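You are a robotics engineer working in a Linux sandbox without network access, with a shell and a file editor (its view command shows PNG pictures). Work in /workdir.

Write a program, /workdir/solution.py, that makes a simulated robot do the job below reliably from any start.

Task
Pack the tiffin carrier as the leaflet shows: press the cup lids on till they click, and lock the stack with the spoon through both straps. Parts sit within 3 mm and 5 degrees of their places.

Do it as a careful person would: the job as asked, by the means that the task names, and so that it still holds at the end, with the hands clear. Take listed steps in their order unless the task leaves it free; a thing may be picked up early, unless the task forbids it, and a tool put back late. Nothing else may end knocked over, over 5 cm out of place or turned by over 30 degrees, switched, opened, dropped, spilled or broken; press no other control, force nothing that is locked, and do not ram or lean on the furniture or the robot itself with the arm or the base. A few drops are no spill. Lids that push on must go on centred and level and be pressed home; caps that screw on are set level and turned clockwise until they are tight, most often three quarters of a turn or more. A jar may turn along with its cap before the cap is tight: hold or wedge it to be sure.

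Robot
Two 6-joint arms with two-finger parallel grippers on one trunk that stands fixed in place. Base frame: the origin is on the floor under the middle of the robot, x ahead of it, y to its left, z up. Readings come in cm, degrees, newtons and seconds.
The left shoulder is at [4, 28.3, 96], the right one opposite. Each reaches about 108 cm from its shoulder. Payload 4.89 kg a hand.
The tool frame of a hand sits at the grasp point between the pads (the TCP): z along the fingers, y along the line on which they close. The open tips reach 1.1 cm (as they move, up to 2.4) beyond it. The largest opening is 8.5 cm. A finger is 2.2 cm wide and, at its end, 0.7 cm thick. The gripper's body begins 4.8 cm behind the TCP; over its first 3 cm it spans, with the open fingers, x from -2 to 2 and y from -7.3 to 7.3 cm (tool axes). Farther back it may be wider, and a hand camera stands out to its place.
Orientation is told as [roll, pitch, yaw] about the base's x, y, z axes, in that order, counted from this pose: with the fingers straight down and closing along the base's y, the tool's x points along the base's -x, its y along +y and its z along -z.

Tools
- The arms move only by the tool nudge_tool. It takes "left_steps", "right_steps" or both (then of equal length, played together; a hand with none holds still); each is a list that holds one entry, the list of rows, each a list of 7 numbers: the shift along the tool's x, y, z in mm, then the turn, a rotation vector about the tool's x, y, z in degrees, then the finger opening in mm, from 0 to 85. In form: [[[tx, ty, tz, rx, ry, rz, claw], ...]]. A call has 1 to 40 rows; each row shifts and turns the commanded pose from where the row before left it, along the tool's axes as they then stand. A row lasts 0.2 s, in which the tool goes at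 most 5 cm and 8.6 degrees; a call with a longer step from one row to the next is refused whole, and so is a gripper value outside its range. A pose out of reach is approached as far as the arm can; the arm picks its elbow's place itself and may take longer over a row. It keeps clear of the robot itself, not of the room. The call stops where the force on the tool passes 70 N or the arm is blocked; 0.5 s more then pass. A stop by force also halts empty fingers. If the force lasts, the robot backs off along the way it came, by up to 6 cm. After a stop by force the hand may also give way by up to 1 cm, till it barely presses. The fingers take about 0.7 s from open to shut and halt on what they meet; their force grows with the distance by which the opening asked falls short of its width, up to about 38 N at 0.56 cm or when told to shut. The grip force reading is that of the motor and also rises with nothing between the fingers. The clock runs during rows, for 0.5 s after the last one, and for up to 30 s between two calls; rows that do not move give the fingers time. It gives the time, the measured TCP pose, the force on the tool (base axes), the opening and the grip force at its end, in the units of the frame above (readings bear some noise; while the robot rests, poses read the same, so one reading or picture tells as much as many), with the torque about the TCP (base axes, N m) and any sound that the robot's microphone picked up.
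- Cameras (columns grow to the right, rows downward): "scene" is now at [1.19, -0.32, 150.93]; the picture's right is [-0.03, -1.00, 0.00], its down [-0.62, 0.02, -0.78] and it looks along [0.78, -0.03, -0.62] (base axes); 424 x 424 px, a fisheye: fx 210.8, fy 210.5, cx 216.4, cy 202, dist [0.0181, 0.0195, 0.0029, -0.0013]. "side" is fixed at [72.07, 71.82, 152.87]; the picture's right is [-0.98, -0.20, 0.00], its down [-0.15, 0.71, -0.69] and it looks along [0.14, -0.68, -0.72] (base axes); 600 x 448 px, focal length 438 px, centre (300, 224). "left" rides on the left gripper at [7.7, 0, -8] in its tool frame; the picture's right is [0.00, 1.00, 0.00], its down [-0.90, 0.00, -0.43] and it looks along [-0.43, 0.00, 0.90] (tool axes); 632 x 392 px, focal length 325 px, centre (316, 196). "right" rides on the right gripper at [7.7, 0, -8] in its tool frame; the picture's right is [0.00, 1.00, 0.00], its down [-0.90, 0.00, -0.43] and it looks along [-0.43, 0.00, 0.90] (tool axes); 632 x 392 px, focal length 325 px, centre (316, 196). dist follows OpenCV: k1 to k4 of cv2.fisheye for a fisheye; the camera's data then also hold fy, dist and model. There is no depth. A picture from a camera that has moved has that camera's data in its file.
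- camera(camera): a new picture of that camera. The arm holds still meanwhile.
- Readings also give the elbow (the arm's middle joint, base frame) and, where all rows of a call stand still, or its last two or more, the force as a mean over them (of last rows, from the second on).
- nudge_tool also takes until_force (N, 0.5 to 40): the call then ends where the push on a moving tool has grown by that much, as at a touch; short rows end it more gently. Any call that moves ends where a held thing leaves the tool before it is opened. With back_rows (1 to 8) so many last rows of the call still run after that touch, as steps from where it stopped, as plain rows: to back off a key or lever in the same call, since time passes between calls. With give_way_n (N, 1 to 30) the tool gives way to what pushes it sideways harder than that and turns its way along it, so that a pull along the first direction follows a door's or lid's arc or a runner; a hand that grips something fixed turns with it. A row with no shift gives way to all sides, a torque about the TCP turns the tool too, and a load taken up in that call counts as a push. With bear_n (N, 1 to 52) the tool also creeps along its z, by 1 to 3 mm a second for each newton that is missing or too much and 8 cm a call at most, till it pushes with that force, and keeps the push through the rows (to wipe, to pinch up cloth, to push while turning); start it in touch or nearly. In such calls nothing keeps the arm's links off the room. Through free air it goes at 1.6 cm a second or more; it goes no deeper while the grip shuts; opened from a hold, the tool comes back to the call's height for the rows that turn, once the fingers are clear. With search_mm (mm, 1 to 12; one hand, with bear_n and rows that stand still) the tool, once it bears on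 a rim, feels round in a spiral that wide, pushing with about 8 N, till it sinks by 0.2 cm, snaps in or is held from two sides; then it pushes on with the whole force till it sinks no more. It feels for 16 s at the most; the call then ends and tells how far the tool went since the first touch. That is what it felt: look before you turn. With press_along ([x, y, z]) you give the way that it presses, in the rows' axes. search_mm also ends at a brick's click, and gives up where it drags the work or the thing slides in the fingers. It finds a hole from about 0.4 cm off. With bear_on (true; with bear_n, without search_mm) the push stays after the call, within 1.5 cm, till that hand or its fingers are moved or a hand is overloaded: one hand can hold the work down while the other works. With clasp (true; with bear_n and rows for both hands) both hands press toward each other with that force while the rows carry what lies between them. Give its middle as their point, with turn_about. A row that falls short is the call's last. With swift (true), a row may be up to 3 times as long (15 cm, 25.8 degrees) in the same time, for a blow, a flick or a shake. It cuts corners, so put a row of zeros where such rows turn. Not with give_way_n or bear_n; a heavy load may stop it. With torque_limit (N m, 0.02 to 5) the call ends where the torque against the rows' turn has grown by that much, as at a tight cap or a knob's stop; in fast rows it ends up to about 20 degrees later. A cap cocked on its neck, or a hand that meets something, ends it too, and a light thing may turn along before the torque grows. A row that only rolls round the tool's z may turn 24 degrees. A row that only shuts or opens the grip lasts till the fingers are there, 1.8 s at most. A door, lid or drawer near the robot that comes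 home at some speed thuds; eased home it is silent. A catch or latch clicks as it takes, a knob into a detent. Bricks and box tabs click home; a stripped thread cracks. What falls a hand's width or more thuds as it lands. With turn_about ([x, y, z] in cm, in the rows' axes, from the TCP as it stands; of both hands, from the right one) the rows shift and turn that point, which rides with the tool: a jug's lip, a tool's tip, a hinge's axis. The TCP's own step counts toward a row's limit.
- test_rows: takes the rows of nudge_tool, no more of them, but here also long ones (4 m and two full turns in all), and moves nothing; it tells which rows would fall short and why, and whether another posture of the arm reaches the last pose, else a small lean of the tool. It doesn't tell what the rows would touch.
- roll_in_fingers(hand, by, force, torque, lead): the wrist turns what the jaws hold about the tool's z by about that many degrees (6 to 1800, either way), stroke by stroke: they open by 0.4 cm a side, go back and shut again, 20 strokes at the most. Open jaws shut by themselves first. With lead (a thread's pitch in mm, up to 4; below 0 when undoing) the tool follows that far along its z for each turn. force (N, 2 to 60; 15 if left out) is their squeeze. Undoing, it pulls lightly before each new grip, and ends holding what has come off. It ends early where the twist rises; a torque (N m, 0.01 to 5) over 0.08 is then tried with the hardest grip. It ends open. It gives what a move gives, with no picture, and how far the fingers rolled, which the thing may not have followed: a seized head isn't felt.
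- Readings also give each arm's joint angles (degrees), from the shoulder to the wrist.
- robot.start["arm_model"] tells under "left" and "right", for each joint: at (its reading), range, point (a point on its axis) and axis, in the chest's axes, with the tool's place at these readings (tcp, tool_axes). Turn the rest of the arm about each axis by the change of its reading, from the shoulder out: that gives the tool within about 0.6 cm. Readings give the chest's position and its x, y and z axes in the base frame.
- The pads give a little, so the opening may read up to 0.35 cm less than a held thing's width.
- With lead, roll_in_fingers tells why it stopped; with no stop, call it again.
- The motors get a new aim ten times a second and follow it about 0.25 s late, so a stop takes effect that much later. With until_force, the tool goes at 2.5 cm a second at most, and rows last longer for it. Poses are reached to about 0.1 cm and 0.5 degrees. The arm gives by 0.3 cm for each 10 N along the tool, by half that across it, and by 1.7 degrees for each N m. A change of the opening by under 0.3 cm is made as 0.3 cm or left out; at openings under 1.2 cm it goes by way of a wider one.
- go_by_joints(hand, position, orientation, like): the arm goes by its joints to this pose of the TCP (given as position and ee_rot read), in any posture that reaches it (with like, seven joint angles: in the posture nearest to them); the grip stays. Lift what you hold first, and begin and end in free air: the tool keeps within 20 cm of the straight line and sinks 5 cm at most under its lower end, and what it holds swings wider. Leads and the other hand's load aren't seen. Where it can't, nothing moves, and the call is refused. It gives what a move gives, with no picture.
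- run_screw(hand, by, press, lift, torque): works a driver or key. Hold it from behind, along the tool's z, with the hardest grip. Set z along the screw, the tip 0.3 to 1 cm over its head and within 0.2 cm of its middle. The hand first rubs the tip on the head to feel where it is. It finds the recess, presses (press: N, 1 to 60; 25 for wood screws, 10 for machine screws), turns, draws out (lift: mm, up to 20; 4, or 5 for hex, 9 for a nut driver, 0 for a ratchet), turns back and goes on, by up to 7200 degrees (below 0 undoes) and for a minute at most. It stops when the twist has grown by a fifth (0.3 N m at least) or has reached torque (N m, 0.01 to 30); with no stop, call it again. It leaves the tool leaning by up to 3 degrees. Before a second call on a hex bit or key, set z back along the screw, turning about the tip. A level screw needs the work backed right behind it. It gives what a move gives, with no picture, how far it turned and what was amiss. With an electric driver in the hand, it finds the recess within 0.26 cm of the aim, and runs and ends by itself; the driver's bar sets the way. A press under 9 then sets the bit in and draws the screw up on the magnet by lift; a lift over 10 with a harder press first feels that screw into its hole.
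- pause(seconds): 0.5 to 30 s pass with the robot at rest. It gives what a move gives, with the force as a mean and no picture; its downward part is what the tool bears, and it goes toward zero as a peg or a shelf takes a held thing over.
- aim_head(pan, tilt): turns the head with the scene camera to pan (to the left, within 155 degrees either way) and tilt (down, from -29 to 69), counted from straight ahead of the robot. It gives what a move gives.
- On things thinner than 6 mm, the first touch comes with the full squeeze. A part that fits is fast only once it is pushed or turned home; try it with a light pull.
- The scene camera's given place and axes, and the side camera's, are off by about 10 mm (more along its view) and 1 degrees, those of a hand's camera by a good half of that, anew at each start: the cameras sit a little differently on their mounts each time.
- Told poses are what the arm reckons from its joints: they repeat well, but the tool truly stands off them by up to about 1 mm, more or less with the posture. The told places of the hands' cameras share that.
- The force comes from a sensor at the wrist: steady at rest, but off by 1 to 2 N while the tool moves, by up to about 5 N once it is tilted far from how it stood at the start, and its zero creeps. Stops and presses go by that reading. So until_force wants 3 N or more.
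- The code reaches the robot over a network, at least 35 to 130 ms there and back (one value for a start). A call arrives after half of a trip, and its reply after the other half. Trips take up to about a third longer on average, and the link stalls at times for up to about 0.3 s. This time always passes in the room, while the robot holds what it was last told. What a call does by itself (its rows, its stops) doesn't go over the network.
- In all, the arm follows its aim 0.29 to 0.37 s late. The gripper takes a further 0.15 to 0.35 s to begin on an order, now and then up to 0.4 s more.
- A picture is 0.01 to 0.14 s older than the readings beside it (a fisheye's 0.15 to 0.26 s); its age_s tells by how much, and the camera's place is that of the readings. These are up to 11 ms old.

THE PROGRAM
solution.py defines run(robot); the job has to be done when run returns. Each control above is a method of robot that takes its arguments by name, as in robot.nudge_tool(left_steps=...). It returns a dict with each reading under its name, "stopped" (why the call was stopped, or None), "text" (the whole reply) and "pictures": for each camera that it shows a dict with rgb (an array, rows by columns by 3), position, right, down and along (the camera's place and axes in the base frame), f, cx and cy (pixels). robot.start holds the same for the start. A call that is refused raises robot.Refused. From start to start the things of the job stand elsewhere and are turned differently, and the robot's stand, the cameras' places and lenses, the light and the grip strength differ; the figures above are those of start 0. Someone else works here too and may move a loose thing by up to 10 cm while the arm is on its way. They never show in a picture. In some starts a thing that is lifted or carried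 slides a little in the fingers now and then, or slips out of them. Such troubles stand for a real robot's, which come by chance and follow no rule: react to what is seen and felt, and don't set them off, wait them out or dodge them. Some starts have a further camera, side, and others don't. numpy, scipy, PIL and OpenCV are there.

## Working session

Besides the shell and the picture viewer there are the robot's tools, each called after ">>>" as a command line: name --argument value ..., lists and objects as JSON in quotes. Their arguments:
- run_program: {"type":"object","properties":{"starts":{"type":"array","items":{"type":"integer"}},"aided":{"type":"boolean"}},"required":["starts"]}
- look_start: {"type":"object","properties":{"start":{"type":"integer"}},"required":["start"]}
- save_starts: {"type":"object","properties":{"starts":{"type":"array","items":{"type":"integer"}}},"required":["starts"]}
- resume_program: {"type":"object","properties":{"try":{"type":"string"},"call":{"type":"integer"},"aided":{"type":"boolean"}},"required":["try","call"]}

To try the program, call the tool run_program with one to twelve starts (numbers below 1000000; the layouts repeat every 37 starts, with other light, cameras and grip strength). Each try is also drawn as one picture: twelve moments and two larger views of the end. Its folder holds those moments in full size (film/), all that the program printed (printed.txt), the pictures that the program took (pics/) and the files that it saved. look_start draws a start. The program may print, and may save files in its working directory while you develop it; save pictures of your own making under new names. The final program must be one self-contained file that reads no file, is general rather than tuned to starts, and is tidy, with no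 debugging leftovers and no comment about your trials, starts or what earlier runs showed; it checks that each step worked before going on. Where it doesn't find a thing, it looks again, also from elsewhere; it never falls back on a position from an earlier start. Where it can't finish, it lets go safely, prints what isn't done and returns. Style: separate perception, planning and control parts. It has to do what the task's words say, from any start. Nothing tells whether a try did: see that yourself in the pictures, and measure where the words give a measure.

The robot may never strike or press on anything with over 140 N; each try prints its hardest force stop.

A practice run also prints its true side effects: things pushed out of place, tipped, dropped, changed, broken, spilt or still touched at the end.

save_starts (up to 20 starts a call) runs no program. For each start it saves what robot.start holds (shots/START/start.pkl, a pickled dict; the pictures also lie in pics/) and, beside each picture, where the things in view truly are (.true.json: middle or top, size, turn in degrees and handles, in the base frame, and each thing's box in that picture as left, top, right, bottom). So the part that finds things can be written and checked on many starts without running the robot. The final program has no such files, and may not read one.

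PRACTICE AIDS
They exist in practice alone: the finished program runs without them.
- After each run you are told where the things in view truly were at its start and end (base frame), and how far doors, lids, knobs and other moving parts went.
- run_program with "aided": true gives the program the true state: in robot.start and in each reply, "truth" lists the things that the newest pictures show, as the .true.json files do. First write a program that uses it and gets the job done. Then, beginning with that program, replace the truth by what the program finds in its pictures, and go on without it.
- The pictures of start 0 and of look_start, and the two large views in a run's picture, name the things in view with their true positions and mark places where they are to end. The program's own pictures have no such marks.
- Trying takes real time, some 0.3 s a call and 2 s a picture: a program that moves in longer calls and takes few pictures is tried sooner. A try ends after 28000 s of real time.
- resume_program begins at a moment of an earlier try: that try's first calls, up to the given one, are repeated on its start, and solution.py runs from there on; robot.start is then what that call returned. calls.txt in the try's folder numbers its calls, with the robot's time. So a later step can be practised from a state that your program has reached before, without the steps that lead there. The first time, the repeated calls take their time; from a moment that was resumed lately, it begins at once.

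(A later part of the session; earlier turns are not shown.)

```bash
cd /workdir; cat $(ls -d runs/* | tail -1)/out.txt | grep -v '85.6, 11.8' | cut -c1-230 | tail -n +8
```

```text
[8] go right cmd [ 79.66 -11.68  92.43] [ 0.  0. 36.] at [79.67, -11.65, 92.45] [-0.2, -0.1, 36.0] F [ 0.1 -0.2  0.1] M [0.03, 0.02, 0.01] w 2.52 0.0  
[9] grip right cmd [ 79.67 -11.65  92.45] [-0.2 -0.1 36. ] at [79.69, -11.65, 92.46] [-0.2, -0.1, 36.0] F [ 0.33 -0.1   0.51] M [-0.02, 0.0, -0.04] w 0.27 27.9  
[10] still right cmd [ 79.67 -11.65  92.45] [-0.2 -0.1 36. ] at [79.69, -11.65, 92.46] [-0.2, -0.1, 36.0] F [ 0.68 -0.02  0.75] M [0.04, -0.02, -0.04] w 0.27 28.2  
[11] go right cmd [ 79.66 -11.68  93.93] [ 0.  0. 36.] at [79.69, -11.66, 93.86] [0.0, 0.3, 36.1] F [ 0.1 -0.5 -2.7] M [-0.05, -0.07, -0.01] w 0.27 27.6  
[12] still right cmd [ 79.66 -11.68  93.93] [ 0.  0. 36.] at [79.7, -11.67, 93.88] [0.2, 0.1, 36.1] F [ 0.03 -0.26 -2.74] M [-0.1, -0.1, -0.01] w 0.27 27.9  
[13] go right cmd [72.   -9.4  93.93] [0. 0. 0.] at [72.02, -9.47, 93.93] [-0.1, 0.5, 0.0] F [ 0.4 -0.2 -2.5] M [-0.12, 0.05, -0.01] w 0.27 27.3  
     tiffin frame [71.8, -3.2, 84.6] -90.0 1 [75.3, 94.0]
[15] go right cmd [72.   -9.4  92.13] [0. 0. 0.] at [72.03, -9.47, 92.49] [0.3, 0.1, 0.0] F [ 0.3  0.2 -1.4] M [-0.13, 0.02, 0.02] w 0.27 28.2 stopped in row 6 (right hand): the force on the tool changed by as much as was asked; t
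[16] still right cmd [72.03 -9.47 92.49] [0.3 0.1 0. ] at [72.03, -9.47, 92.5] [0.2, 0.2, 0.1] F [ 0.28  0.06 -1.57] M [-0.11, 0.04, 0.02] w 0.27 27.5  
[17] grip right cmd [72.03 -9.47 92.49] [0.3 0.1 0. ] at [72.03, -9.47, 92.5] [0.3, 0.2, 0.0] F [ 0.23  0.   -0.02] M [0.01, 0.06, 0.02] w 2.48 0.0  
[18] go right cmd [ 72.03  -9.47 100.49] [0.3 0.1 0. ] at [71.99, -9.36, 100.5] [0.3, 0.1, 0.0] F [ 0.2 -0.1 -0.4] M [0.0, 0.03, 0.0] w 2.48 0.1  
[19] go right cmd [ 60. -30. 105.] [0. 0. 0.] at [59.91, -29.9, 105.08] [-0.1, -0.2, 0.0] F [-0.1  0.2 -0.2] M [-0.01, -0.01, -0.01] w 8.53 0.1  
     tiffin frame [71.9, -3.1, 83.2] -90.0 0 [74.0, 92.5]
[21] go left cmd [63.55 13.8  95.53] [ 0.  0. 90.] at [63.43, 13.77, 95.47] [0.4, 0.0, 89.8] F [0.  0.  0.2] M [-0.01, 0.01, 0.02] w 2.52 0.0  
[22] go left cmd [63.55 13.8  85.53] [ 0.  0. 90.] at [63.36, 13.73, 85.49] [0.4, 0.0, 89.7] F [ 0.3 -0.3  0.7] M [0.05, 0.02, 0.02] w 2.52 0.1  
[23] go left cmd [63.55 13.8  81.53] [ 0.  0. 90.] at [63.38, 13.73, 81.5] [0.4, 0.0, 89.7] F [ 0.3 -0.2  0.4] M [0.03, 0.04, 0.02] w 2.52 0.1  
[24] grip left cmd [63.38 13.73 81.5 ] [ 0.4 -0.  89.7] at [63.38, 13.72, 81.5] [0.3, 0.1, 89.6] F [-0.03 -0.27  0.59] M [0.01, -0.05, -0.02] w 0.36 28.2  
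[25] go left cmd [63.55 13.8  85.53] [ 0.  0. 90.] at [63.51, 13.82, 85.49] [0.0, -0.1, 90.2] F [ 0.6 -0.5 -1.7] M [0.07, 0.14, 0.01] w 0.36 27.8  
     deep tiffin tin [69.5, 13.8, 82.7] 150.0 1 [79.6, 85.7]
[27] go left cmd [65.95 -3.1  99.53] [ 0.  0. 90.] at [65.95, -3.08, 99.56] [-0.2, -0.2, 90.2] F [ 0.15 -0.54 -0.93] M [-0.06, 0.08, 0.02] w 0.36 28.2  
     tiffin frame [71.9, -3.1, 83.2] -90.0 0 [74.0, 92.5]
     deep tiffin tin [71.9, -3.1, 96.7] 150.0 0 [93.6, 99.7]
[30] go left cmd [65.95 -3.1  81.83] [ 0.  0. 90.] at [65.95, -3.09, 81.84] [-0.2, -0.2, 90.2] F [ 0.6  0.  -0.7] M [0.01, 0.16, 0.03] w 0.36 28.1  
[31] still left cmd [65.95 -3.09 81.84] [-0.2 -0.2 90.2] at [65.95, -3.09, 81.86] [-0.2, -0.2, 90.2] F [ 0.5   0.08 -0.56] M [0.01, 0.13, 0.03] w 0.36 27.6  
     tiffin frame [71.9, -3.1, 83.2] -90.0 0 [74.0, 92.5]
     deep tiffin tin [71.9, -3.1, 79.0] 150.0 0 [75.9, 82.0]
[33] go left cmd [65.95 -3.1  79.53] [ 0.  0. 90.] at [65.99, -3.06, 80.32] [-0.2, 0.3, 90.2] F [ 0.2 -0.8  1.2] M [0.11, 0.09, 0.02] w 0.36 27.8 stopped in row 10 (left hand): the force on the tool changed by as much as was asked
[34] still left cmd [65.99 -3.06 80.32] [-0.2  0.3 90.2] at [65.99, -3.06, 80.32] [-0.2, 0.3, 90.2] F [ 0.26 -0.66  0.65] M [0.07, 0.08, 0.01] w 0.36 27.7  
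     tiffin frame [71.9, -3.1, 83.2] -90.0 0 [74.0, 92.5]
     deep tiffin tin [72.0, -3.1, 77.5] 150.0 0 [74.4, 80.5]
[36] grip left cmd [65.99 -3.06 80.32] [-0.2  0.3 90.2] at [65.99, -3.05, 80.33] [-0.1, 0.3, 89.8] F [ 0.36 -0.38  0.39] M [0.09, 0.03, 0.03] w 1.99 0.2  
[37] go left cmd [65.99 -3.06 98.32] [-0.2  0.3 90.2] at [66.03, -3.09, 98.3] [-0.1, 0.3, 89.8] F [ 0.1 -0.1 -0.7] M [0.01, 0.02, -0.01] w 1.99 0.0  
[38] go left cmd [ 55.  30. 108.] [0. 0. 0.] at [55.3, 29.99, 108.1] [0.1, 0.1, -0.2] F [ 0.8 -0.5 -0.4] M [0.09, 0.11, 0.01] w 8.48 0.0  
     tiffin frame [71.9, -3.1, 83.2] -90.0 0 [74.0, 92.5]
     deep tiffin tin [71.9, -3.2, 77.4] 150.0 0 [74.4, 80.4]
[40] go right cmd [ 64.9  -21.5   91.47] [0. 0. 0.] at [64.87, -21.41, 91.47] [-0.2, 0.0, 0.1] F [-0.1 -0.6 -0.3] M [0.08, -0.04, 0.0] w 6.24 0.1  
[41] go right cmd [ 64.9  -21.5   83.47] [0. 0. 0.] at [64.92, -21.42, 83.55] [-0.1, -0.1, 0.1] F [-0.1 -0.3  0.4] M [0.04, -0.01, 0.02] w 6.24 0.0  
     relish cup [64.9, -21.5, 77.1] 91.0 0 [75.6, 78.6]
     relish cup [65.0, -29.3, 77.1] 91.0 0 [75.6, 78.6]
     relish cup [70.7, -38.1, 77.1] 33.0 0 [75.6, 78.6]
     relish cup lid [72.6, -21.4, 76.7] 91.0 0 [75.6, 77.8]
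     relish cup lid [72.7, -29.2, 76.7] 91.0 0 [75.6, 77.8]
[43] go right cmd [ 64.9  -21.5   79.47] [0. 0. 0.] at [64.85, -21.44, 79.57] [-0.1, -0.1, 0.1] F [ 0.5 -0.3  0.3] M [0.03, 0.06, 0.0] w 6.24 0.0  
[44] grip right cmd [ 64.85 -21.44  79.57] [-0.1 -0.1  0.1] at [64.85, -21.45, 79.59] [-0.1, -0.1, 0.1] F [-0.21 -0.09  0.46] M [0.0, -0.04, 0.0] w 4.72 32.1  
[45] go right cmd [ 64.9  -21.5   98.47] [0. 0. 0.] at [64.87, -21.51, 98.47] [-0.1, -0.1, 0.1] F [ 0.1  0.2 -1.2] M [-0.03, -0.01, 0.0] w 4.72 31.9  
     relish cup [65.0, -21.5, 96.0] 91.0 0 [94.5, 97.5]
     relish cup [65.0, -29.3, 77.1] 91.0 0 [75.6, 78.6]
     relish cup [70.7, -38.1, 77.1] 33.0 0 [75.6, 78.6]
     relish cup lid [72.6, -21.4, 76.7] 91.0 0 [75.6, 77.8]
     relish cup lid [72.7, -29.2, 76.7] 91.0 0 [75.6, 77.8]
[47] go right cmd [74.8  -3.2  97.57] [0. 0. 0.] at [74.89, -3.3, 97.57] [-0.1, -0.1, 0.1] F [-0.3 -0.2 -0.8] M [0.02, -0.04, 0.01] w 4.72 31.7  
[48] go right cmd [74.8  -3.2  86.57] [0. 0. 0.] at [74.87, -3.19, 86.54] [-0.1, -0.1, 0.1] F [ 0.1 -0.4 -0.6] M [0.05, 0.02, 0.01] w 4.72 31.7  
[50] go right cmd [74.8  -3.2  77.77] [0. 0. 0.] at [74.89, -3.17, 78.92] [-0.1, -0.1, 0.1] F [0.  0.1 0.7] M [0.01, -0.03, 0.02] w 4.72 31.5 stopped in row 29 (right hand): the force on the tool changed by as much as was asked; t
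[51] still right cmd [74.89 -3.17 78.92] [-0.1 -0.1  0.1] at [74.89, -3.17, 78.92] [-0.1, -0.1, 0.1] F [0.07 0.13 0.58] M [-0.03, 0.03, 0.02] w 4.72 31.5  
     tiffin frame [71.9, -3.1, 83.2] -90.0 0 [74.0, 92.5]
     deep tiffin tin [71.9, -3.2, 77.4] 150.0 0 [74.4, 80.4]
     relish cup [75.0, -3.2, 76.5] 91.0 0 [74.9, 78.0]
     relish cup [65.0, -29.3, 77.1] 91.0 0 [75.6, 78.6]
     relish cup [70.7, -38.1, 77.1] 33.0 0 [75.6, 78.6]
     relish cup lid [72.6, -21.4, 76.7] 91.0 0 [75.6, 77.8]
     relish cup lid [72.7, -29.2, 76.7] 91.0 0 [75.6, 77.8]
[53] grip right cmd [74.89 -3.17 78.92] [-0.1 -0.1  0.1] at [74.89, -3.17, 78.92] [-0.1, -0.1, 0.1] F [-0.08  0.07  0.41] M [-0.01, -0.04, 0.02] w 5.44 0.1  
[54] still right cmd [74.89 -3.17 78.92] [-0.1 -0.1  0.1] at [74.89, -3.17, 78.92] [-0.1, -0.1, 0.1] F [-0.11  0.08  0.36] M [0.01, -0.04, 0.02] w 5.44 0.1  
[55] go right cmd [74.89 -3.17 97.92] [-0.1 -0.1  0.1] at [74.87, -3.3, 97.98] [-0.1, -0.2, 0.1] F [-0.2 -0.7 -0.4] M [0.11, -0.03, -0.02] w 5.44 0.1  
     tiffin frame [71.9, -3.1, 83.2] -90.0 0 [74.0, 92.5]
     deep tiffin tin [71.9, -3.2, 77.4] 150.0 0 [74.4, 80.4]
     relish cup [75.0, -3.2, 76.4] 91.0 0 [74.9, 77.9]
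     relish cup [65.0, -29.3, 77.1] 91.0 0 [75.6, 78.6]
     relish cup [70.7, -38.1, 77.1] 33.0 0 [75.6, 78.6]
     relish cup lid [72.6, -21.4, 76.7] 91.0 0 [75.6, 77.8]
     relish cup lid [72.7, -29.2, 76.7] 91.0 0 [75.6, 77.8]
```

```bash
cd /workdir; ls; ls dev runs pics | head -120; cat dev/lib1.py
```

```text
dev
pics
runs
shots
solution.py
start0
tools_summ.py
dev:
calib_test.py
cam.py
e1.py
lib0.py
lib1.py
mont.py
rec.py
wrap.py

pics:
leaf_003_right.png
leaf_006_right.png
leaf_008_right.png
leaf_010_right.png
leaf_012_right.png
leaf_014_right.png
leaf_017_right.png
leaf_019_right.png
leaf_025_left.png
leaf_027_left.png
leaf_030_left.png
leaf_032_left.png
leaf_034_left.png
leaf_037_left.png
m1.png
m2.png
scenes.png
sides.png

runs:
002_start1
004_start0
005_start6
006_start6
007_start6
008_start0
008_start22
008_start6
008_start7
009_start6
010_start6
import numpy as np, cv2, pickle, time
from scipy.spatial.transform import Rotation as Rot
DOWN=np.diag([-1.,1.,-1.])
UP=np.array([0.,0.,1.])
def unit(v): return np.asarray(v,float)/np.linalg.norm(v)
def turn(axis,deg): return Rot.from_rotvec(unit(axis)*deg,degrees=True).as_matrix()
def pose(p=(0,0,0),R=np.eye(3)):
    T=np.eye(4);T[:3,:3]=R;T[:3,3]=p;return T
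def inv(T): return pose(-T[:3,:3].T@T[:3,3],T[:3,:3].T)
def rpy(r,p,y): return Rot.from_euler('xyz',[r,p,y],degrees=True).as_matrix()@DOWN
def tool(p,yaw=0,pitch=0,roll=0): return pose(p,rpy(roll,pitch,yaw))
def rpy_of(T): return Rot.from_matrix(T[:3,:3]@DOWN).as_euler('xyz',degrees=True)
def shifted(T,d): return pose(T[:3,3]+d,T[:3,:3])
def heading(a): return np.array([np.cos(np.radians(a)),np.sin(np.radians(a)),0])
MOUNT=pose([7.7,0,-8],np.array([[0,1,0],[-.9027,0,-.4303],[-.4303,0,.9027]]).T)
def ik(side,T):
    s=1 if side=='right' else -1
    z=T[:3,2]; W=T[:3,3]-24.2*z-np.array([6,-42*s,96.])
    q1=np.arctan2(W[1],W[0])-s*np.arcsin(13.4/np.hypot(W[0],W[1]))
    n=np.array([-np.sin(q1),np.cos(q1),0]); a=unit(np.cross(z,n))
    P=W-10*a-s*13.4*n
    q6=np.degrees(np.arctan2(T[:3,1]@a,-T[:3,0]@a))
    return np.linalg.norm(P),q6
class Arm:
    def __init__(s,robot,side):
        s.r=robot;s.side=side;s.take(robot.start);s.cmd=s.T.copy();s.claw=s.width*10 if s.width<8.4 else 85.
    def take(s,r):
        s.last=r;h=s.side
        s.T=pose(r[h+'_position'],rpy(*r[h+'_ee_rot']));s.F=np.array(r.get(h+'_mean force',r[h+'_wrist_force']));s.width=r[h+'_gripper_width']
    def rows(s,A,B,step,tstep=8.):
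        d=B[:3,3]-A[:3,3]
        ya,yb=ik(s.side,A)[1],ik(s.side,B)[1]
        rv=Rot.from_matrix(A[:3,:3].T@B[:3,:3]).as_rotvec(degrees=True)
        spin=yb-ya
        if abs(spin)<90: spin=0
        rest=Rot.from_matrix(A[:3,:3].T@B[:3,:3]@turn(UP,-spin)).as_rotvec(degrees=True)
        n=max(1,int(np.ceil(max(np.linalg.norm(d)/step,(abs(spin)+np.linalg.norm(rest))/tstep))))
        out=[];P=A
        for i in range(1,n+1):
            Q=pose(A[:3,3]+d*i/n,A[:3,:3]@Rot.from_rotvec(rest*i/n,degrees=True).as_matrix()@turn(UP,spin*i/n))
            D=inv(P)@Q;P=Q
            out.append([*map(float,D[:3,3]*10),*map(float,Rot.from_matrix(D[:3,:3]).as_rotvec(degrees=True)),float(s.claw)])
        return out
    def send(s,rows,**kw):
        for i in range(0,len(rows),40):
            s.take(s.r.nudge_tool(**{s.side+'_steps':[rows[i:i+40]]},**kw))
            if s.last['stopped']: break
    def show(s,tag):
        r=s.last;h=s.side
        extra={k:v for k,v in r.items() if not k.startswith(('left_','right_','chest','head')) and k not in('text','pictures','truth','time_s','stopped') and 'joints allow' not in k}
        print(f"[{len(s.r.log)-1}] {tag} {h} cmd",np.round(s.cmd[:3,3],2),np.round(rpy_of(s.cmd),1),'at',r[h+'_position'],r[h+'_ee_rot'],'F',s.F,'M',r[h+'_torque'],'w',s.width,r[h+'_grip_force'],r['stopped'] or '',extra or '')
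    def go(s,*Ts,claw=None,step=4.5,still=0,**kw):
        if claw is not None:s.claw=claw
        rows=[];A=s.cmd
        for B in Ts: rows+=s.rows(A,B,step);A=B
        rows+=[[0,0,0,0,0,0,float(s.claw)]]*still
        s.send(rows,**kw); s.cmd=A; s.show('go')
        if s.last['stopped'] or kw or np.linalg.norm(s.T[:3,3]-A[:3,3])>0.5: s.cmd=s.T.copy()
    def grip(s,claw):
        s.claw=claw; s.send([[0,0,0,0,0,0,float(claw)]]); s.show('grip')
    def still(s,n=3):
        s.send([[0,0,0,0,0,0,float(s.claw)]]*n); s.show('still')
    def pic(s): return s.r.camera(camera=s.side)['pictures'][s.side]
def looking(target,dist,yaw,off=25.5):
    """tool pose whose camera is dist from target, off degrees from straight down"""
    R=rpy(0,25.5-off,yaw); C=R@MOUNT[:3,:3]
    return pose(np.array(target)-C[:,2]*dist-R@MOUNT[:3,3],R)
def tip(w): return 1.1+np.sqrt(5.75**2-(3.7-(8.54-w)/2)**2)-4.4
def oriented(yaw,lean=0): return turn(UP,yaw)@turn([0,1,0],lean)@DOWN
def tips_at(p,R,w): return pose(np.array(p,float)-R[:,2]*tip(w),R)
def truth(r,name,near):
    c=[t for t in r['truth'] if t['name']==name]
    t=min(c,key=lambda t:np.linalg.norm(np.array(t['centre'][:2])-near[:2])); return t
def tell(arm,*names):
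    r=arm.r.camera(camera=arm.side)
    for t in r.get('truth',[]):
        if any(n in t['name'] for n in names): print('    ',t['name'],t['centre'],t['yaw'],t['tilt'],t['foot_top_z'])
    return r
```

```bash
cd /workdir; cat dev/rec.py dev/wrap.py dev/e1.py dev/mont.py dev/cam.py tools_summ.py; cat dev/calib_test.py
```

```text
class Rec:
    """dev only: records every call"""
    def __init__(s,robot):
        s._r=robot; s.start=robot.start; s.Refused=robot.Refused; s.log=[('start',{},robot.start)]
    def __getattr__(s,n):
        f=getattr(s._r,n)
        def g(**kw):
            r=f(**kw); s.log.append((n,kw,r)); return r
        return g
    def save(s,name='log.pkl'):
        import pickle
        pickle.dump(s.log,open(name,'wb'))
def run(robot):
    import contextlib,traceback
    robot=Rec(robot)
    with open('out.txt','w') as f, contextlib.redirect_stdout(f):
        try: main(robot)
        except Exception: print(traceback.format_exc())
    robot.save()
def main(robot):
    R=Arm(robot,'right');L=Arm(robot,'left')
    fc=np.array([75.9,-6.5,0]); fy=-54
    L.go(tool([55,30,108]))
    for k in range(2):
        p=fc+6.4*heading(fy)+[0,0,90.0]
        G=tips_at(p,oriented(fy+90),0.3)
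        R.go(shifted(G,[0,0,12]),claw=25); R.go(shifted(G,[0,0,4])); t=truth(tell(R,'frame'),'tiffin frame',fc)
        fc=np.array(t['centre'])*[1,1,0]; fy=t['yaw']
    R.go(G,until_force=5); R.grip(0); R.still()
    new=np.array([72,-3.,0]); M=pose(new,turn(UP,-90-fy))@pose(-fc)
    R.go(shifted(G,[0,0,1.5]),step=1); R.still(); R.go(shifted(M@G,[0,0,1.5]),step=1.5); tell(R,'frame')
    R.go(shifted(M@G,[0,0,-0.3]),until_force=4,step=0.3); R.still(); R.grip(25); R.go(shifted(R.cmd,[0,0,8])); R.go(tool([60,-30,105]),claw=85); r=tell(R,'frame')
    fc=np.array(truth(r,'tiffin frame',fc)['centre'])*[1,1,0]
    # tin
    tc=np.array([69.5,13.8,81.6]); G=tips_at(tc+5.95*heading(180)-[0,0,2.5],oriented(90),0.3)
    L.go(shifted(G,[0,0,14]),claw=25); L.go(shifted(G,[0,0,4]));L.go(G,until_force=5); L.grip(0)
    L.go(shifted(G,[0,0,4]),step=1); tell(L,'deep')
    P=shifted(G,fc+[0,0,80.4]-tc)
    L.go(shifted(G,[0,0,18]),shifted(P,[0,0,19.2]),still=2); tell(L,'deep','frame'); R.pic()
    L.go(shifted(P,[0,0,1.5]),until_force=5); L.still(); tell(L,'deep','frame')
    L.go(shifted(P,[0,0,-0.8]),until_force=5,step=0.2); L.still(); tell(L,'deep','frame')
    L.grip(20); L.go(shifted(L.cmd,[0,0,18])); L.go(tool([55,30,108]),claw=85); r=tell(L,'deep','frame')
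    t=truth(r,'deep tiffin tin',fc); tc=np.array(t['centre'])
    # green cup at bearing 0 (frame +y), no lean
    cc=np.array([64.9,-21.5,78.6]); G=tips_at(cc-[0,0,1.3],oriented(0),4.7)
    R.go(shifted(G,[0,0,12]),claw=62); R.go(shifted(G,[0,0,4])); tell(R,'cup'); R.go(G,until_force=5); R.grip(0); R.go(shifted(G,[0,0,19]));tell(R,'cup')
    P=shifted(G,np.r_[tc[:2]+[2.9,0],t['foot_top_z'][0]+0.3+3]-cc)
    R.go(shifted(P,[0,0,19])); R.go(shifted(P,[0,0,8]),until_force=5);R.pic(); R.go(shifted(P,[0,0,-0.8]),until_force=4,step=0.3); R.still(); tell(R,'cup','deep','frame')
    R.grip(54); R.still(); R.go(shifted(R.cmd,[0,0,19]));tell(R,'cup','deep','frame')
import sys,cv2,numpy as np
# mont.py out scale rot cols files...
out=sys.argv[1]; sc=float(sys.argv[2]); rot=int(sys.argv[3]); cols=int(sys.argv[4])
ims=[]
for f in sys.argv[5:]:
    im=cv2.imread(f)
    if rot: im=im[::-1,::-1]
    im=cv2.resize(im,None,fx=sc,fy=sc,interpolation=cv2.INTER_CUBIC if sc>1 else cv2.INTER_AREA).copy()
    cv2.putText(im,f.split('/')[-1],(4,14),0,0.45,(0,255,255),1)
    ims.append(im)
h=max(i.shape[0] for i in ims); w=max(i.shape[1] for i in ims)
rows=(len(ims)+cols-1)//cols
W=np.zeros((rows*h,cols*w,3),np.uint8)
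for k,i in enumerate(ims): W[k//cols*h:k//cols*h+i.shape[0],k%cols*w:k%cols*w+i.shape[1]]=i
cv2.imwrite(out,W)
import json,cv2,numpy as np
def load(path):
    c=json.load(open(path[:-4]+'.json'))
    for k in('position','right','down','along'): c[k]=np.array(c[k],float)
    c['rgb']=cv2.imread(path)[:,:,::-1].copy()
    return c
def ray(c,u,v):
    d=c['along']+c['right']*(u-c['cx'])/c['f']+c['down']*(v-c['cy'])/c['f']
    return d/np.linalg.norm(d)
def onz(c,u,v,z):
    d=ray(c,u,v); return c['position']+d*(z-c['position'][2])/d[2]
def proj(c,P):
    Q=np.asarray(P,float)-c['position']
    z=Q@c['along']
    return np.stack([c['cx']+c['f']*(Q@c['right'])/z,c['cy']+c['f']*(Q@c['down'])/z],-1)
def tri(obs):
    A=np.zeros((3,3));b=np.zeros(3)
    for c,u,v in obs:
        d=ray(c,u,v);M=np.eye(3)-np.outer(d,d);A+=M;b+=M@c['position']
    return np.linalg.solve(A,b)
import json,glob,pickle,numpy as np,sys
def things(s):
    out={}
    for f in glob.glob(f'shots/{s}/pics/*.true.json'):
        for t in json.load(open(f))['things']:
            out[(t['name'],tuple(t['centre']))]=t
    return sorted(out.values(),key=lambda t:(t['name'],t['centre']))
if __name__=='__main__':
  for s in range(int(sys.argv[1]),int(sys.argv[2])):
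    d=pickle.load(open(f'shots/{s}/start.pkl','rb'))
    print('== start',s,'head',d['head pan, tilt'],'L',d['left_position'],'R',d['right_position'],list(d['pictures']), 'chest',d['chest position'])
    for t in things(s):
        print('   ',t['name'],t['centre'],t['size'],t['yaw'],t['tilt'],{k:v for k,v in t.items() if k not in('name','centre','size','yaw','tilt','box','foot_top_z')} or '')
import sys,pickle,time; sys.path.insert(0,'/workdir/dev')
from lib1 import *
from scipy.optimize import least_squares
def views(run,side):
    log=pickle.load(open(run+'/log.pkl','rb')); out=[];last=None
    for n,kw,r in log:
        if 'right_position' in r: last=r
        if n=='camera' and kw['camera']==side:
            p=r['pictures'][side]
            C=pose(p['position'],np.array([p['right'],p['down'],p['along']]).T)
            U,_,Vt=np.linalg.svd(C[:3,:3]);C[:3,:3]=U@Vt
            T=pose(last[side+'_position'],rpy(*last[side+'_ee_rot']))
            out.append(dict(rgb=p['rgb'],C=C,T=T,f=p['f']))
    return out,log[0][2].get('truth')
def feats(v):
    g=cv2.cvtColor(v['rgb'],cv2.COLOR_RGB2GRAY)
    g=np.clip(np.sqrt(g/np.percentile(g,98))*235,0,255).astype(np.uint8)
    k,d=cv2.SIFT_create(contrastThreshold=0.015,enable_precise_upscale=True).detectAndCompute(g,None)
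    d=np.sqrt(d/d.sum(1,keepdims=True))
    uv=np.array([a.pt for a in k]); sz=np.array([a.size for a in k])
    return uv,d,sz
def rays(uv,f=325.3,k1=0):
    x=(uv+0.5-[316,196])/f; x=x*(1+k1*(x*x).sum(1,keepdims=True))
    r=np.c_[x,np.ones(len(uv))]; return r/np.linalg.norm(r,axis=1,keepdims=True)
def delta(x): return pose(x[:3],Rot.from_rotvec(x[3:6],degrees=True).as_matrix())
def epi(A,B,ra,rb):
    a=ra@A[:3,:3].T;b=rb@B[:3,:3].T;t=B[:3,3]-A[:3,3]
    n=np.cross(a,b); e=n@t
    g=np.sqrt((np.cross(t,a)**2).sum(1)+(np.cross(t,b)**2).sum(1))
    da=(np.cross(t,b)*n).sum(1)/(n*n).sum(1)
    return e/g*325,da
def matches(V):
    F=[feats(v) for v in V];M=[]
    for i in range(len(V)):
        for j in range(i):
            S=F[i][1]@F[j][1].T
            b=S.argmax(1); s1=S.max(1); S2=S.copy();S2[np.arange(len(b)),b]=0; s2=S2.max(1)
            ok=(np.sqrt(np.maximum(2-2*s1,0))<0.8*np.sqrt(2-2*s2))&(S.argmax(0)[b]==np.arange(len(b)))&(F[i][2]<12)
            a,c=F[i][0][ok],F[j][0][b[ok]]
            if not ok.any(): continue
            e,d=epi(V[i]['C'],V[j]['C'],rays(a),rays(c))
            ok=(abs(e)<15)&(d>17)&(np.linalg.norm(a-c,axis=1)>3)
            if ok.sum()>3: M.append((i,j,a[ok],c[ok]))
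    return M
def solve(V,M,key='C',extra=False,free=False):
    base=[v['C'] if key=='C' else pose((v['T']@MOUNT)[:3,3],v['C'][:3,:3]) for v in V]
    def res(x):
        D=delta(x);f=325.3*(1+x[6]/100*extra);k1=x[7]/100*extra
        Cs=[B@D for B in base]
        if free: Cs=[C@delta(x[8+6*i:14+6*i]) for i,C in enumerate(Cs)]
        r=[epi(Cs[i],Cs[j],rays(a,f,k1),rays(c,f,k1))[0] for i,j,a,c in M]
        return np.concatenate(r+[x[:8]*0.1]+([x[8:]*5] if free else []))
    x=np.zeros(8+(6*len(V) if free else 0))
    for sc in(3,1,0.5): x=least_squares(res,x,loss='cauchy',f_scale=sc).x
    r=res(x); return x,np.median(abs(r)),(abs(r)<1).sum(),len(r)
if __name__=='__main__':
  np.set_printoptions(precision=3,suppress=True,linewidth=200)
  for run in sys.argv[1:]:
    for side in('right','left'):
        V,_=views(run,side); t=time.time(); M=matches(V)
        print(run,side,time.time()-t)
        for key in'CT':
            print('  ',key,*solve(V,M,key))
        print('  extra',*solve(V,M,'C',True))
        x,*r=solve(V,M,'C',True,True); print('  free',x[:8],r,x[8:].reshape(-1,6).std(0))
```

View /workdir/start0/pics/000_scene.png

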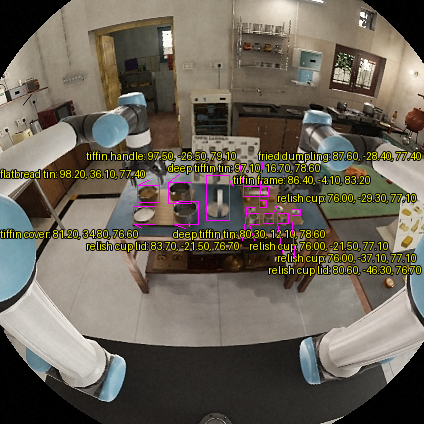

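View /workdir/pics/leaf_012_right.png

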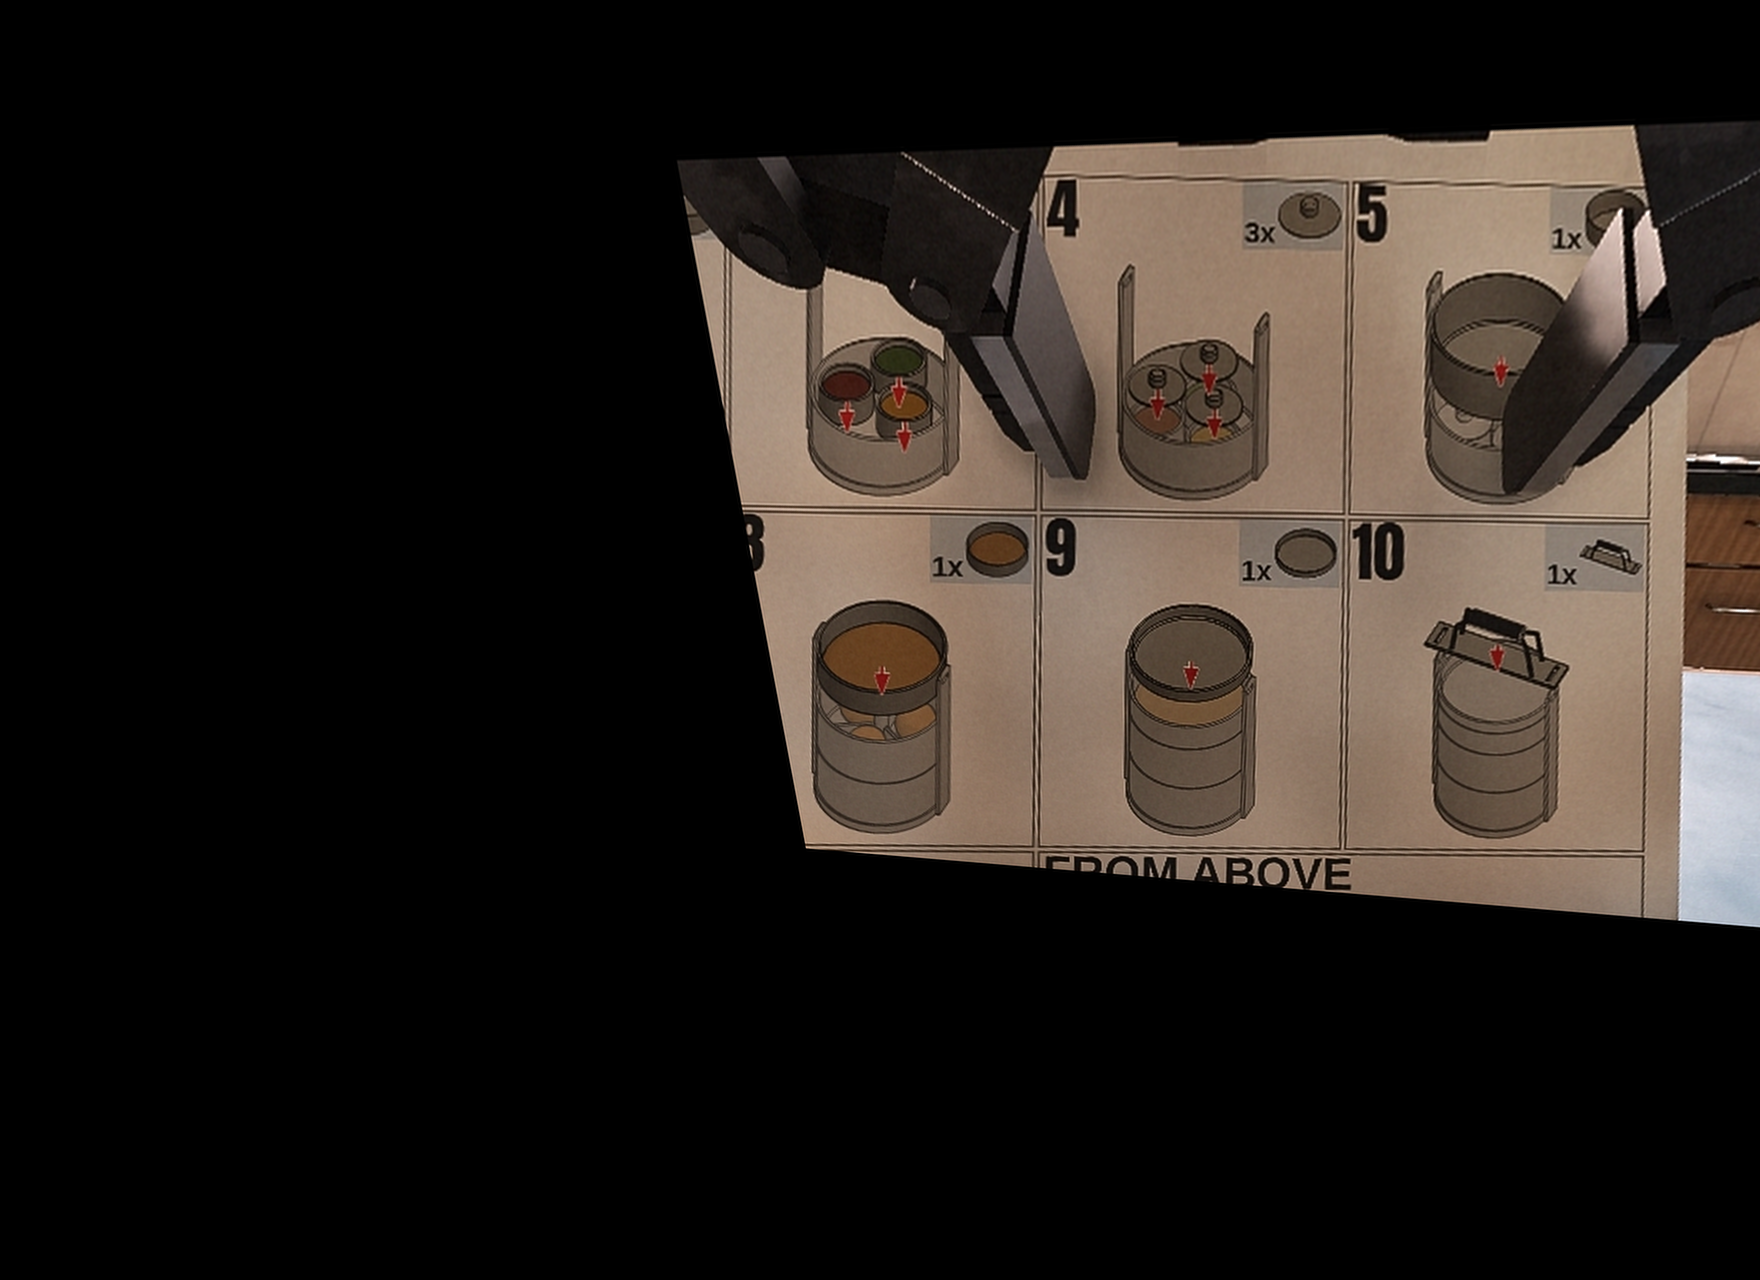

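```bash
cd /workdir; ls runs/010_start6 runs/010_start6/* | head -80; cat runs/010_start6/out.txt | cut -c1-250 | tail -40; python tools_summ.py 6 7
```

```text
runs/010_start6/calls.txt
runs/010_start6/film.png
runs/010_start6/log.pkl
runs/010_start6/out.txt
runs/010_start6/printed.txt
runs/010_start6/solution.py

runs/010_start6:
calls.txt
film
film.png
log.pkl
out.txt
pics
printed.txt
solution.py

runs/010_start6/film:
00_0s.png
01_5s.png
02_18s.png
03_24s.png
04_30s.png
05_35s.png
06_53s.png
07_60s.png
08_67s.png
09_78s.png
10_90s.png
11_90s.png

runs/010_start6/pics:
000_left.json
000_left.png
000_right.json
000_right.png
000_scene.json
000_scene.png
000_side.json
000_side.png
005_right.json
005_right.png
008_right.json
008_right.png
017_right.json
017_right.png
024_right.json
024_right.png
032_left.json
032_left.png
034_left.json
034_left.png
035_right.json
035_right.png
039_left.json
039_left.png
043_left.json
043_left.png
048_left.json
048_left.png
051_right.json
051_right.png
056_right.json
056_right.png
060_right.json
060_right.png
064_right.json
064_right.png
069_right.json
069_right.png
     deep tiffin tin [71.9, -3.2, 77.4] 150.0 0 [74.4, 80.4]
     deep tiffin tin [85.6, 11.8, 78.3] -179.0 14 [73.8, 82.7]
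[40] go right cmd [ 64.9  -21.5   91.47] [0. 0. 0.] at [64.87, -21.41, 91.47] [-0.2, 0.0, 0.1] F [-0.1 -0.6 -0.3] M [0.08, -0.04, 0.0] w 6.24 0.1  
[41] go right cmd [ 64.9  -21.5   83.47] [0. 0. 0.] at [64.92, -21.42, 83.55] [-0.1, -0.1, 0.1] F [-0.1 -0.3  0.4] M [0.04, -0.01, 0.02] w 6.24 0.0  
     relish cup [64.9, -21.5, 77.1] 91.0 0 [75.6, 78.6]
     relish cup [65.0, -29.3, 77.1] 91.0 0 [75.6, 78.6]
     relish cup [70.7, -38.1, 77.1] 33.0 0 [75.6, 78.6]
     relish cup lid [72.6, -21.4, 76.7] 91.0 0 [75.6, 77.8]
     relish cup lid [72.7, -29.2, 76.7] 91.0 0 [75.6, 77.8]
[43] go right cmd [ 64.9  -21.5   79.47] [0. 0. 0.] at [64.85, -21.44, 79.57] [-0.1, -0.1, 0.1] F [ 0.5 -0.3  0.3] M [0.03, 0.06, 0.0] w 6.24 0.0  
[44] grip right cmd [ 64.85 -21.44  79.57] [-0.1 -0.1  0.1] at [64.85, -21.45, 79.59] [-0.1, -0.1, 0.1] F [-0.21 -0.09  0.46] M [0.0, -0.04, 0.0] w 4.72 32.1  
[45] go right cmd [ 64.9  -21.5   98.47] [0. 0. 0.] at [64.87, -21.51, 98.47] [-0.1, -0.1, 0.1] F [ 0.1  0.2 -1.2] M [-0.03, -0.01, 0.0] w 4.72 31.9  
     relish cup [65.0, -21.5, 96.0] 91.0 0 [94.5, 97.5]
     relish cup [65.0, -29.3, 77.1] 91.0 0 [75.6, 78.6]
     relish cup [70.7, -38.1, 77.1] 33.0 0 [75.6, 78.6]
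     relish cup lid [72.6, -21.4, 76.7] 91.0 0 [75.6, 77.8]
     relish cup lid [72.7, -29.2, 76.7] 91.0 0 [75.6, 77.8]
[47] go right cmd [74.8  -3.2  97.57] [0. 0. 0.] at [74.89, -3.3, 97.57] [-0.1, -0.1, 0.1] F [-0.3 -0.2 -0.8] M [0.02, -0.04, 0.01] w 4.72 31.7  
[48] go right cmd [74.8  -3.2  86.57] [0. 0. 0.] at [74.87, -3.19, 86.54] [-0.1, -0.1, 0.1] F [ 0.1 -0.4 -0.6] M [0.05, 0.02, 0.01] w 4.72 31.7  
[50] go right cmd [74.8  -3.2  77.77] [0. 0. 0.] at [74.89, -3.17, 78.92] [-0.1, -0.1, 0.1] F [0.  0.1 0.7] M [0.01, -0.03, 0.02] w 4.72 31.5 stopped in row 29 (right hand): the force on the tool changed by as much as was asked; the commanded pose no
[51] still right cmd [74.89 -3.17 78.92] [-0.1 -0.1  0.1] at [74.89, -3.17, 78.92] [-0.1, -0.1, 0.1] F [0.07 0.13 0.58] M [-0.03, 0.03, 0.02] w 4.72 31.5  
     tiffin frame [71.9, -3.1, 83.2] -90.0 0 [74.0, 92.5]
     deep tiffin tin [71.9, -3.2, 77.4] 150.0 0 [74.4, 80.4]
     relish cup [75.0, -3.2, 76.5] 91.0 0 [74.9, 78.0]
     relish cup [65.0, -29.3, 77.1] 91.0 0 [75.6, 78.6]
     deep tiffin tin [85.6, 11.8, 78.3] -179.0 14 [73.8, 82.7]
     relish cup [70.7, -38.1, 77.1] 33.0 0 [75.6, 78.6]
     relish cup lid [72.6, -21.4, 76.7] 91.0 0 [75.6, 77.8]
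     relish cup lid [72.7, -29.2, 76.7] 91.0 0 [75.6, 77.8]
[53] grip right cmd [74.89 -3.17 78.92] [-0.1 -0.1  0.1] at [74.89, -3.17, 78.92] [-0.1, -0.1, 0.1] F [-0.08  0.07  0.41] M [-0.01, -0.04, 0.02] w 5.44 0.1  
[54] still right cmd [74.89 -3.17 78.92] [-0.1 -0.1  0.1] at [74.89, -3.17, 78.92] [-0.1, -0.1, 0.1] F [-0.11  0.08  0.36] M [0.01, -0.04, 0.02] w 5.44 0.1  
[55] go right cmd [74.89 -3.17 97.92] [-0.1 -0.1  0.1] at [74.87, -3.3, 97.98] [-0.1, -0.2, 0.1] F [-0.2 -0.7 -0.4] M [0.11, -0.03, -0.02] w 5.44 0.1  
     tiffin frame [71.9, -3.1, 83.2] -90.0 0 [74.0, 92.5]
     deep tiffin tin [71.9, -3.2, 77.4] 150.0 0 [74.4, 80.4]
     relish cup [75.0, -3.2, 76.4] 91.0 0 [74.9, 77.9]
     relish cup [65.0, -29.3, 77.1] 91.0 0 [75.6, 78.6]
     deep tiffin tin [85.6, 11.8, 78.3] -179.0 14 [73.8, 82.7]
     relish cup [70.7, -38.1, 77.1] 33.0 0 [75.6, 78.6]
     relish cup lid [72.6, -21.4, 76.7] 91.0 0 [75.6, 77.8]
     relish cup lid [72.7, -29.2, 76.7] 91.0 0 [75.6, 77.8]
== start 6 head [13.3, 33.4] L [55.1, 10.27, 103.81] R [53.64, -35.38, 104.1] ['scene', 'right', 'left', 'side'] chest [-0.01, 0.01, 96.0]
    deep tiffin tin [69.5, 13.8, 78.6] [12.2, 12.2, 6.0] 151.0 0 
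    deep tiffin tin [85.6, 11.8, 78.3] [12.2, 12.2, 6.0] -179.0 14 
    flatbread tin [83.3, 42.0, 77.4] [12.2, 12.2, 3.6] -164.0 0 
    fried dumpling [79.8, -20.8, 77.4] [4.0, 4.0, 3.6] 91.0 0 
    fried dumpling [79.9, -27.6, 77.4] [4.0, 4.0, 3.6] 131.0 0 
    fried dumpling [80.0, -34.4, 77.4] [4.0, 4.0, 3.6] 171.0 0 
    locking spoon [92.3, -29.6, 76.7] [21.5, 3.2, 0.8] -89.0 0 
    relish cup [64.9, -21.5, 77.1] [4.7, 4.7, 3.0] 91.0 0 
    relish cup [65.0, -29.3, 77.1] [4.7, 4.7, 3.0] 91.0 0 
    relish cup [70.7, -38.1, 77.1] [4.7, 4.7, 3.0] 33.0 0 
    relish cup lid [72.6, -21.4, 76.7] [4.9, 4.9, 2.2] 91.0 0 
    relish cup lid [72.7, -29.2, 76.7] [4.9, 4.9, 2.2] 91.0 0 
    tiffin cover [65.5, 41.8, 76.6] [12.2, 12.2, 2.0] -159.0 0 
    tiffin divider [83.9, -41.1, 77.4] [10.0, 8.6, 3.6] 1.0 0 
    tiffin frame [75.9, -6.5, 83.2] [13.1, 12.5, 18.5] -54.0 0 
    tiffin handle [86.5, -26.2, 79.1] [14.8, 3.4, 5.5] -89.0 0 
```

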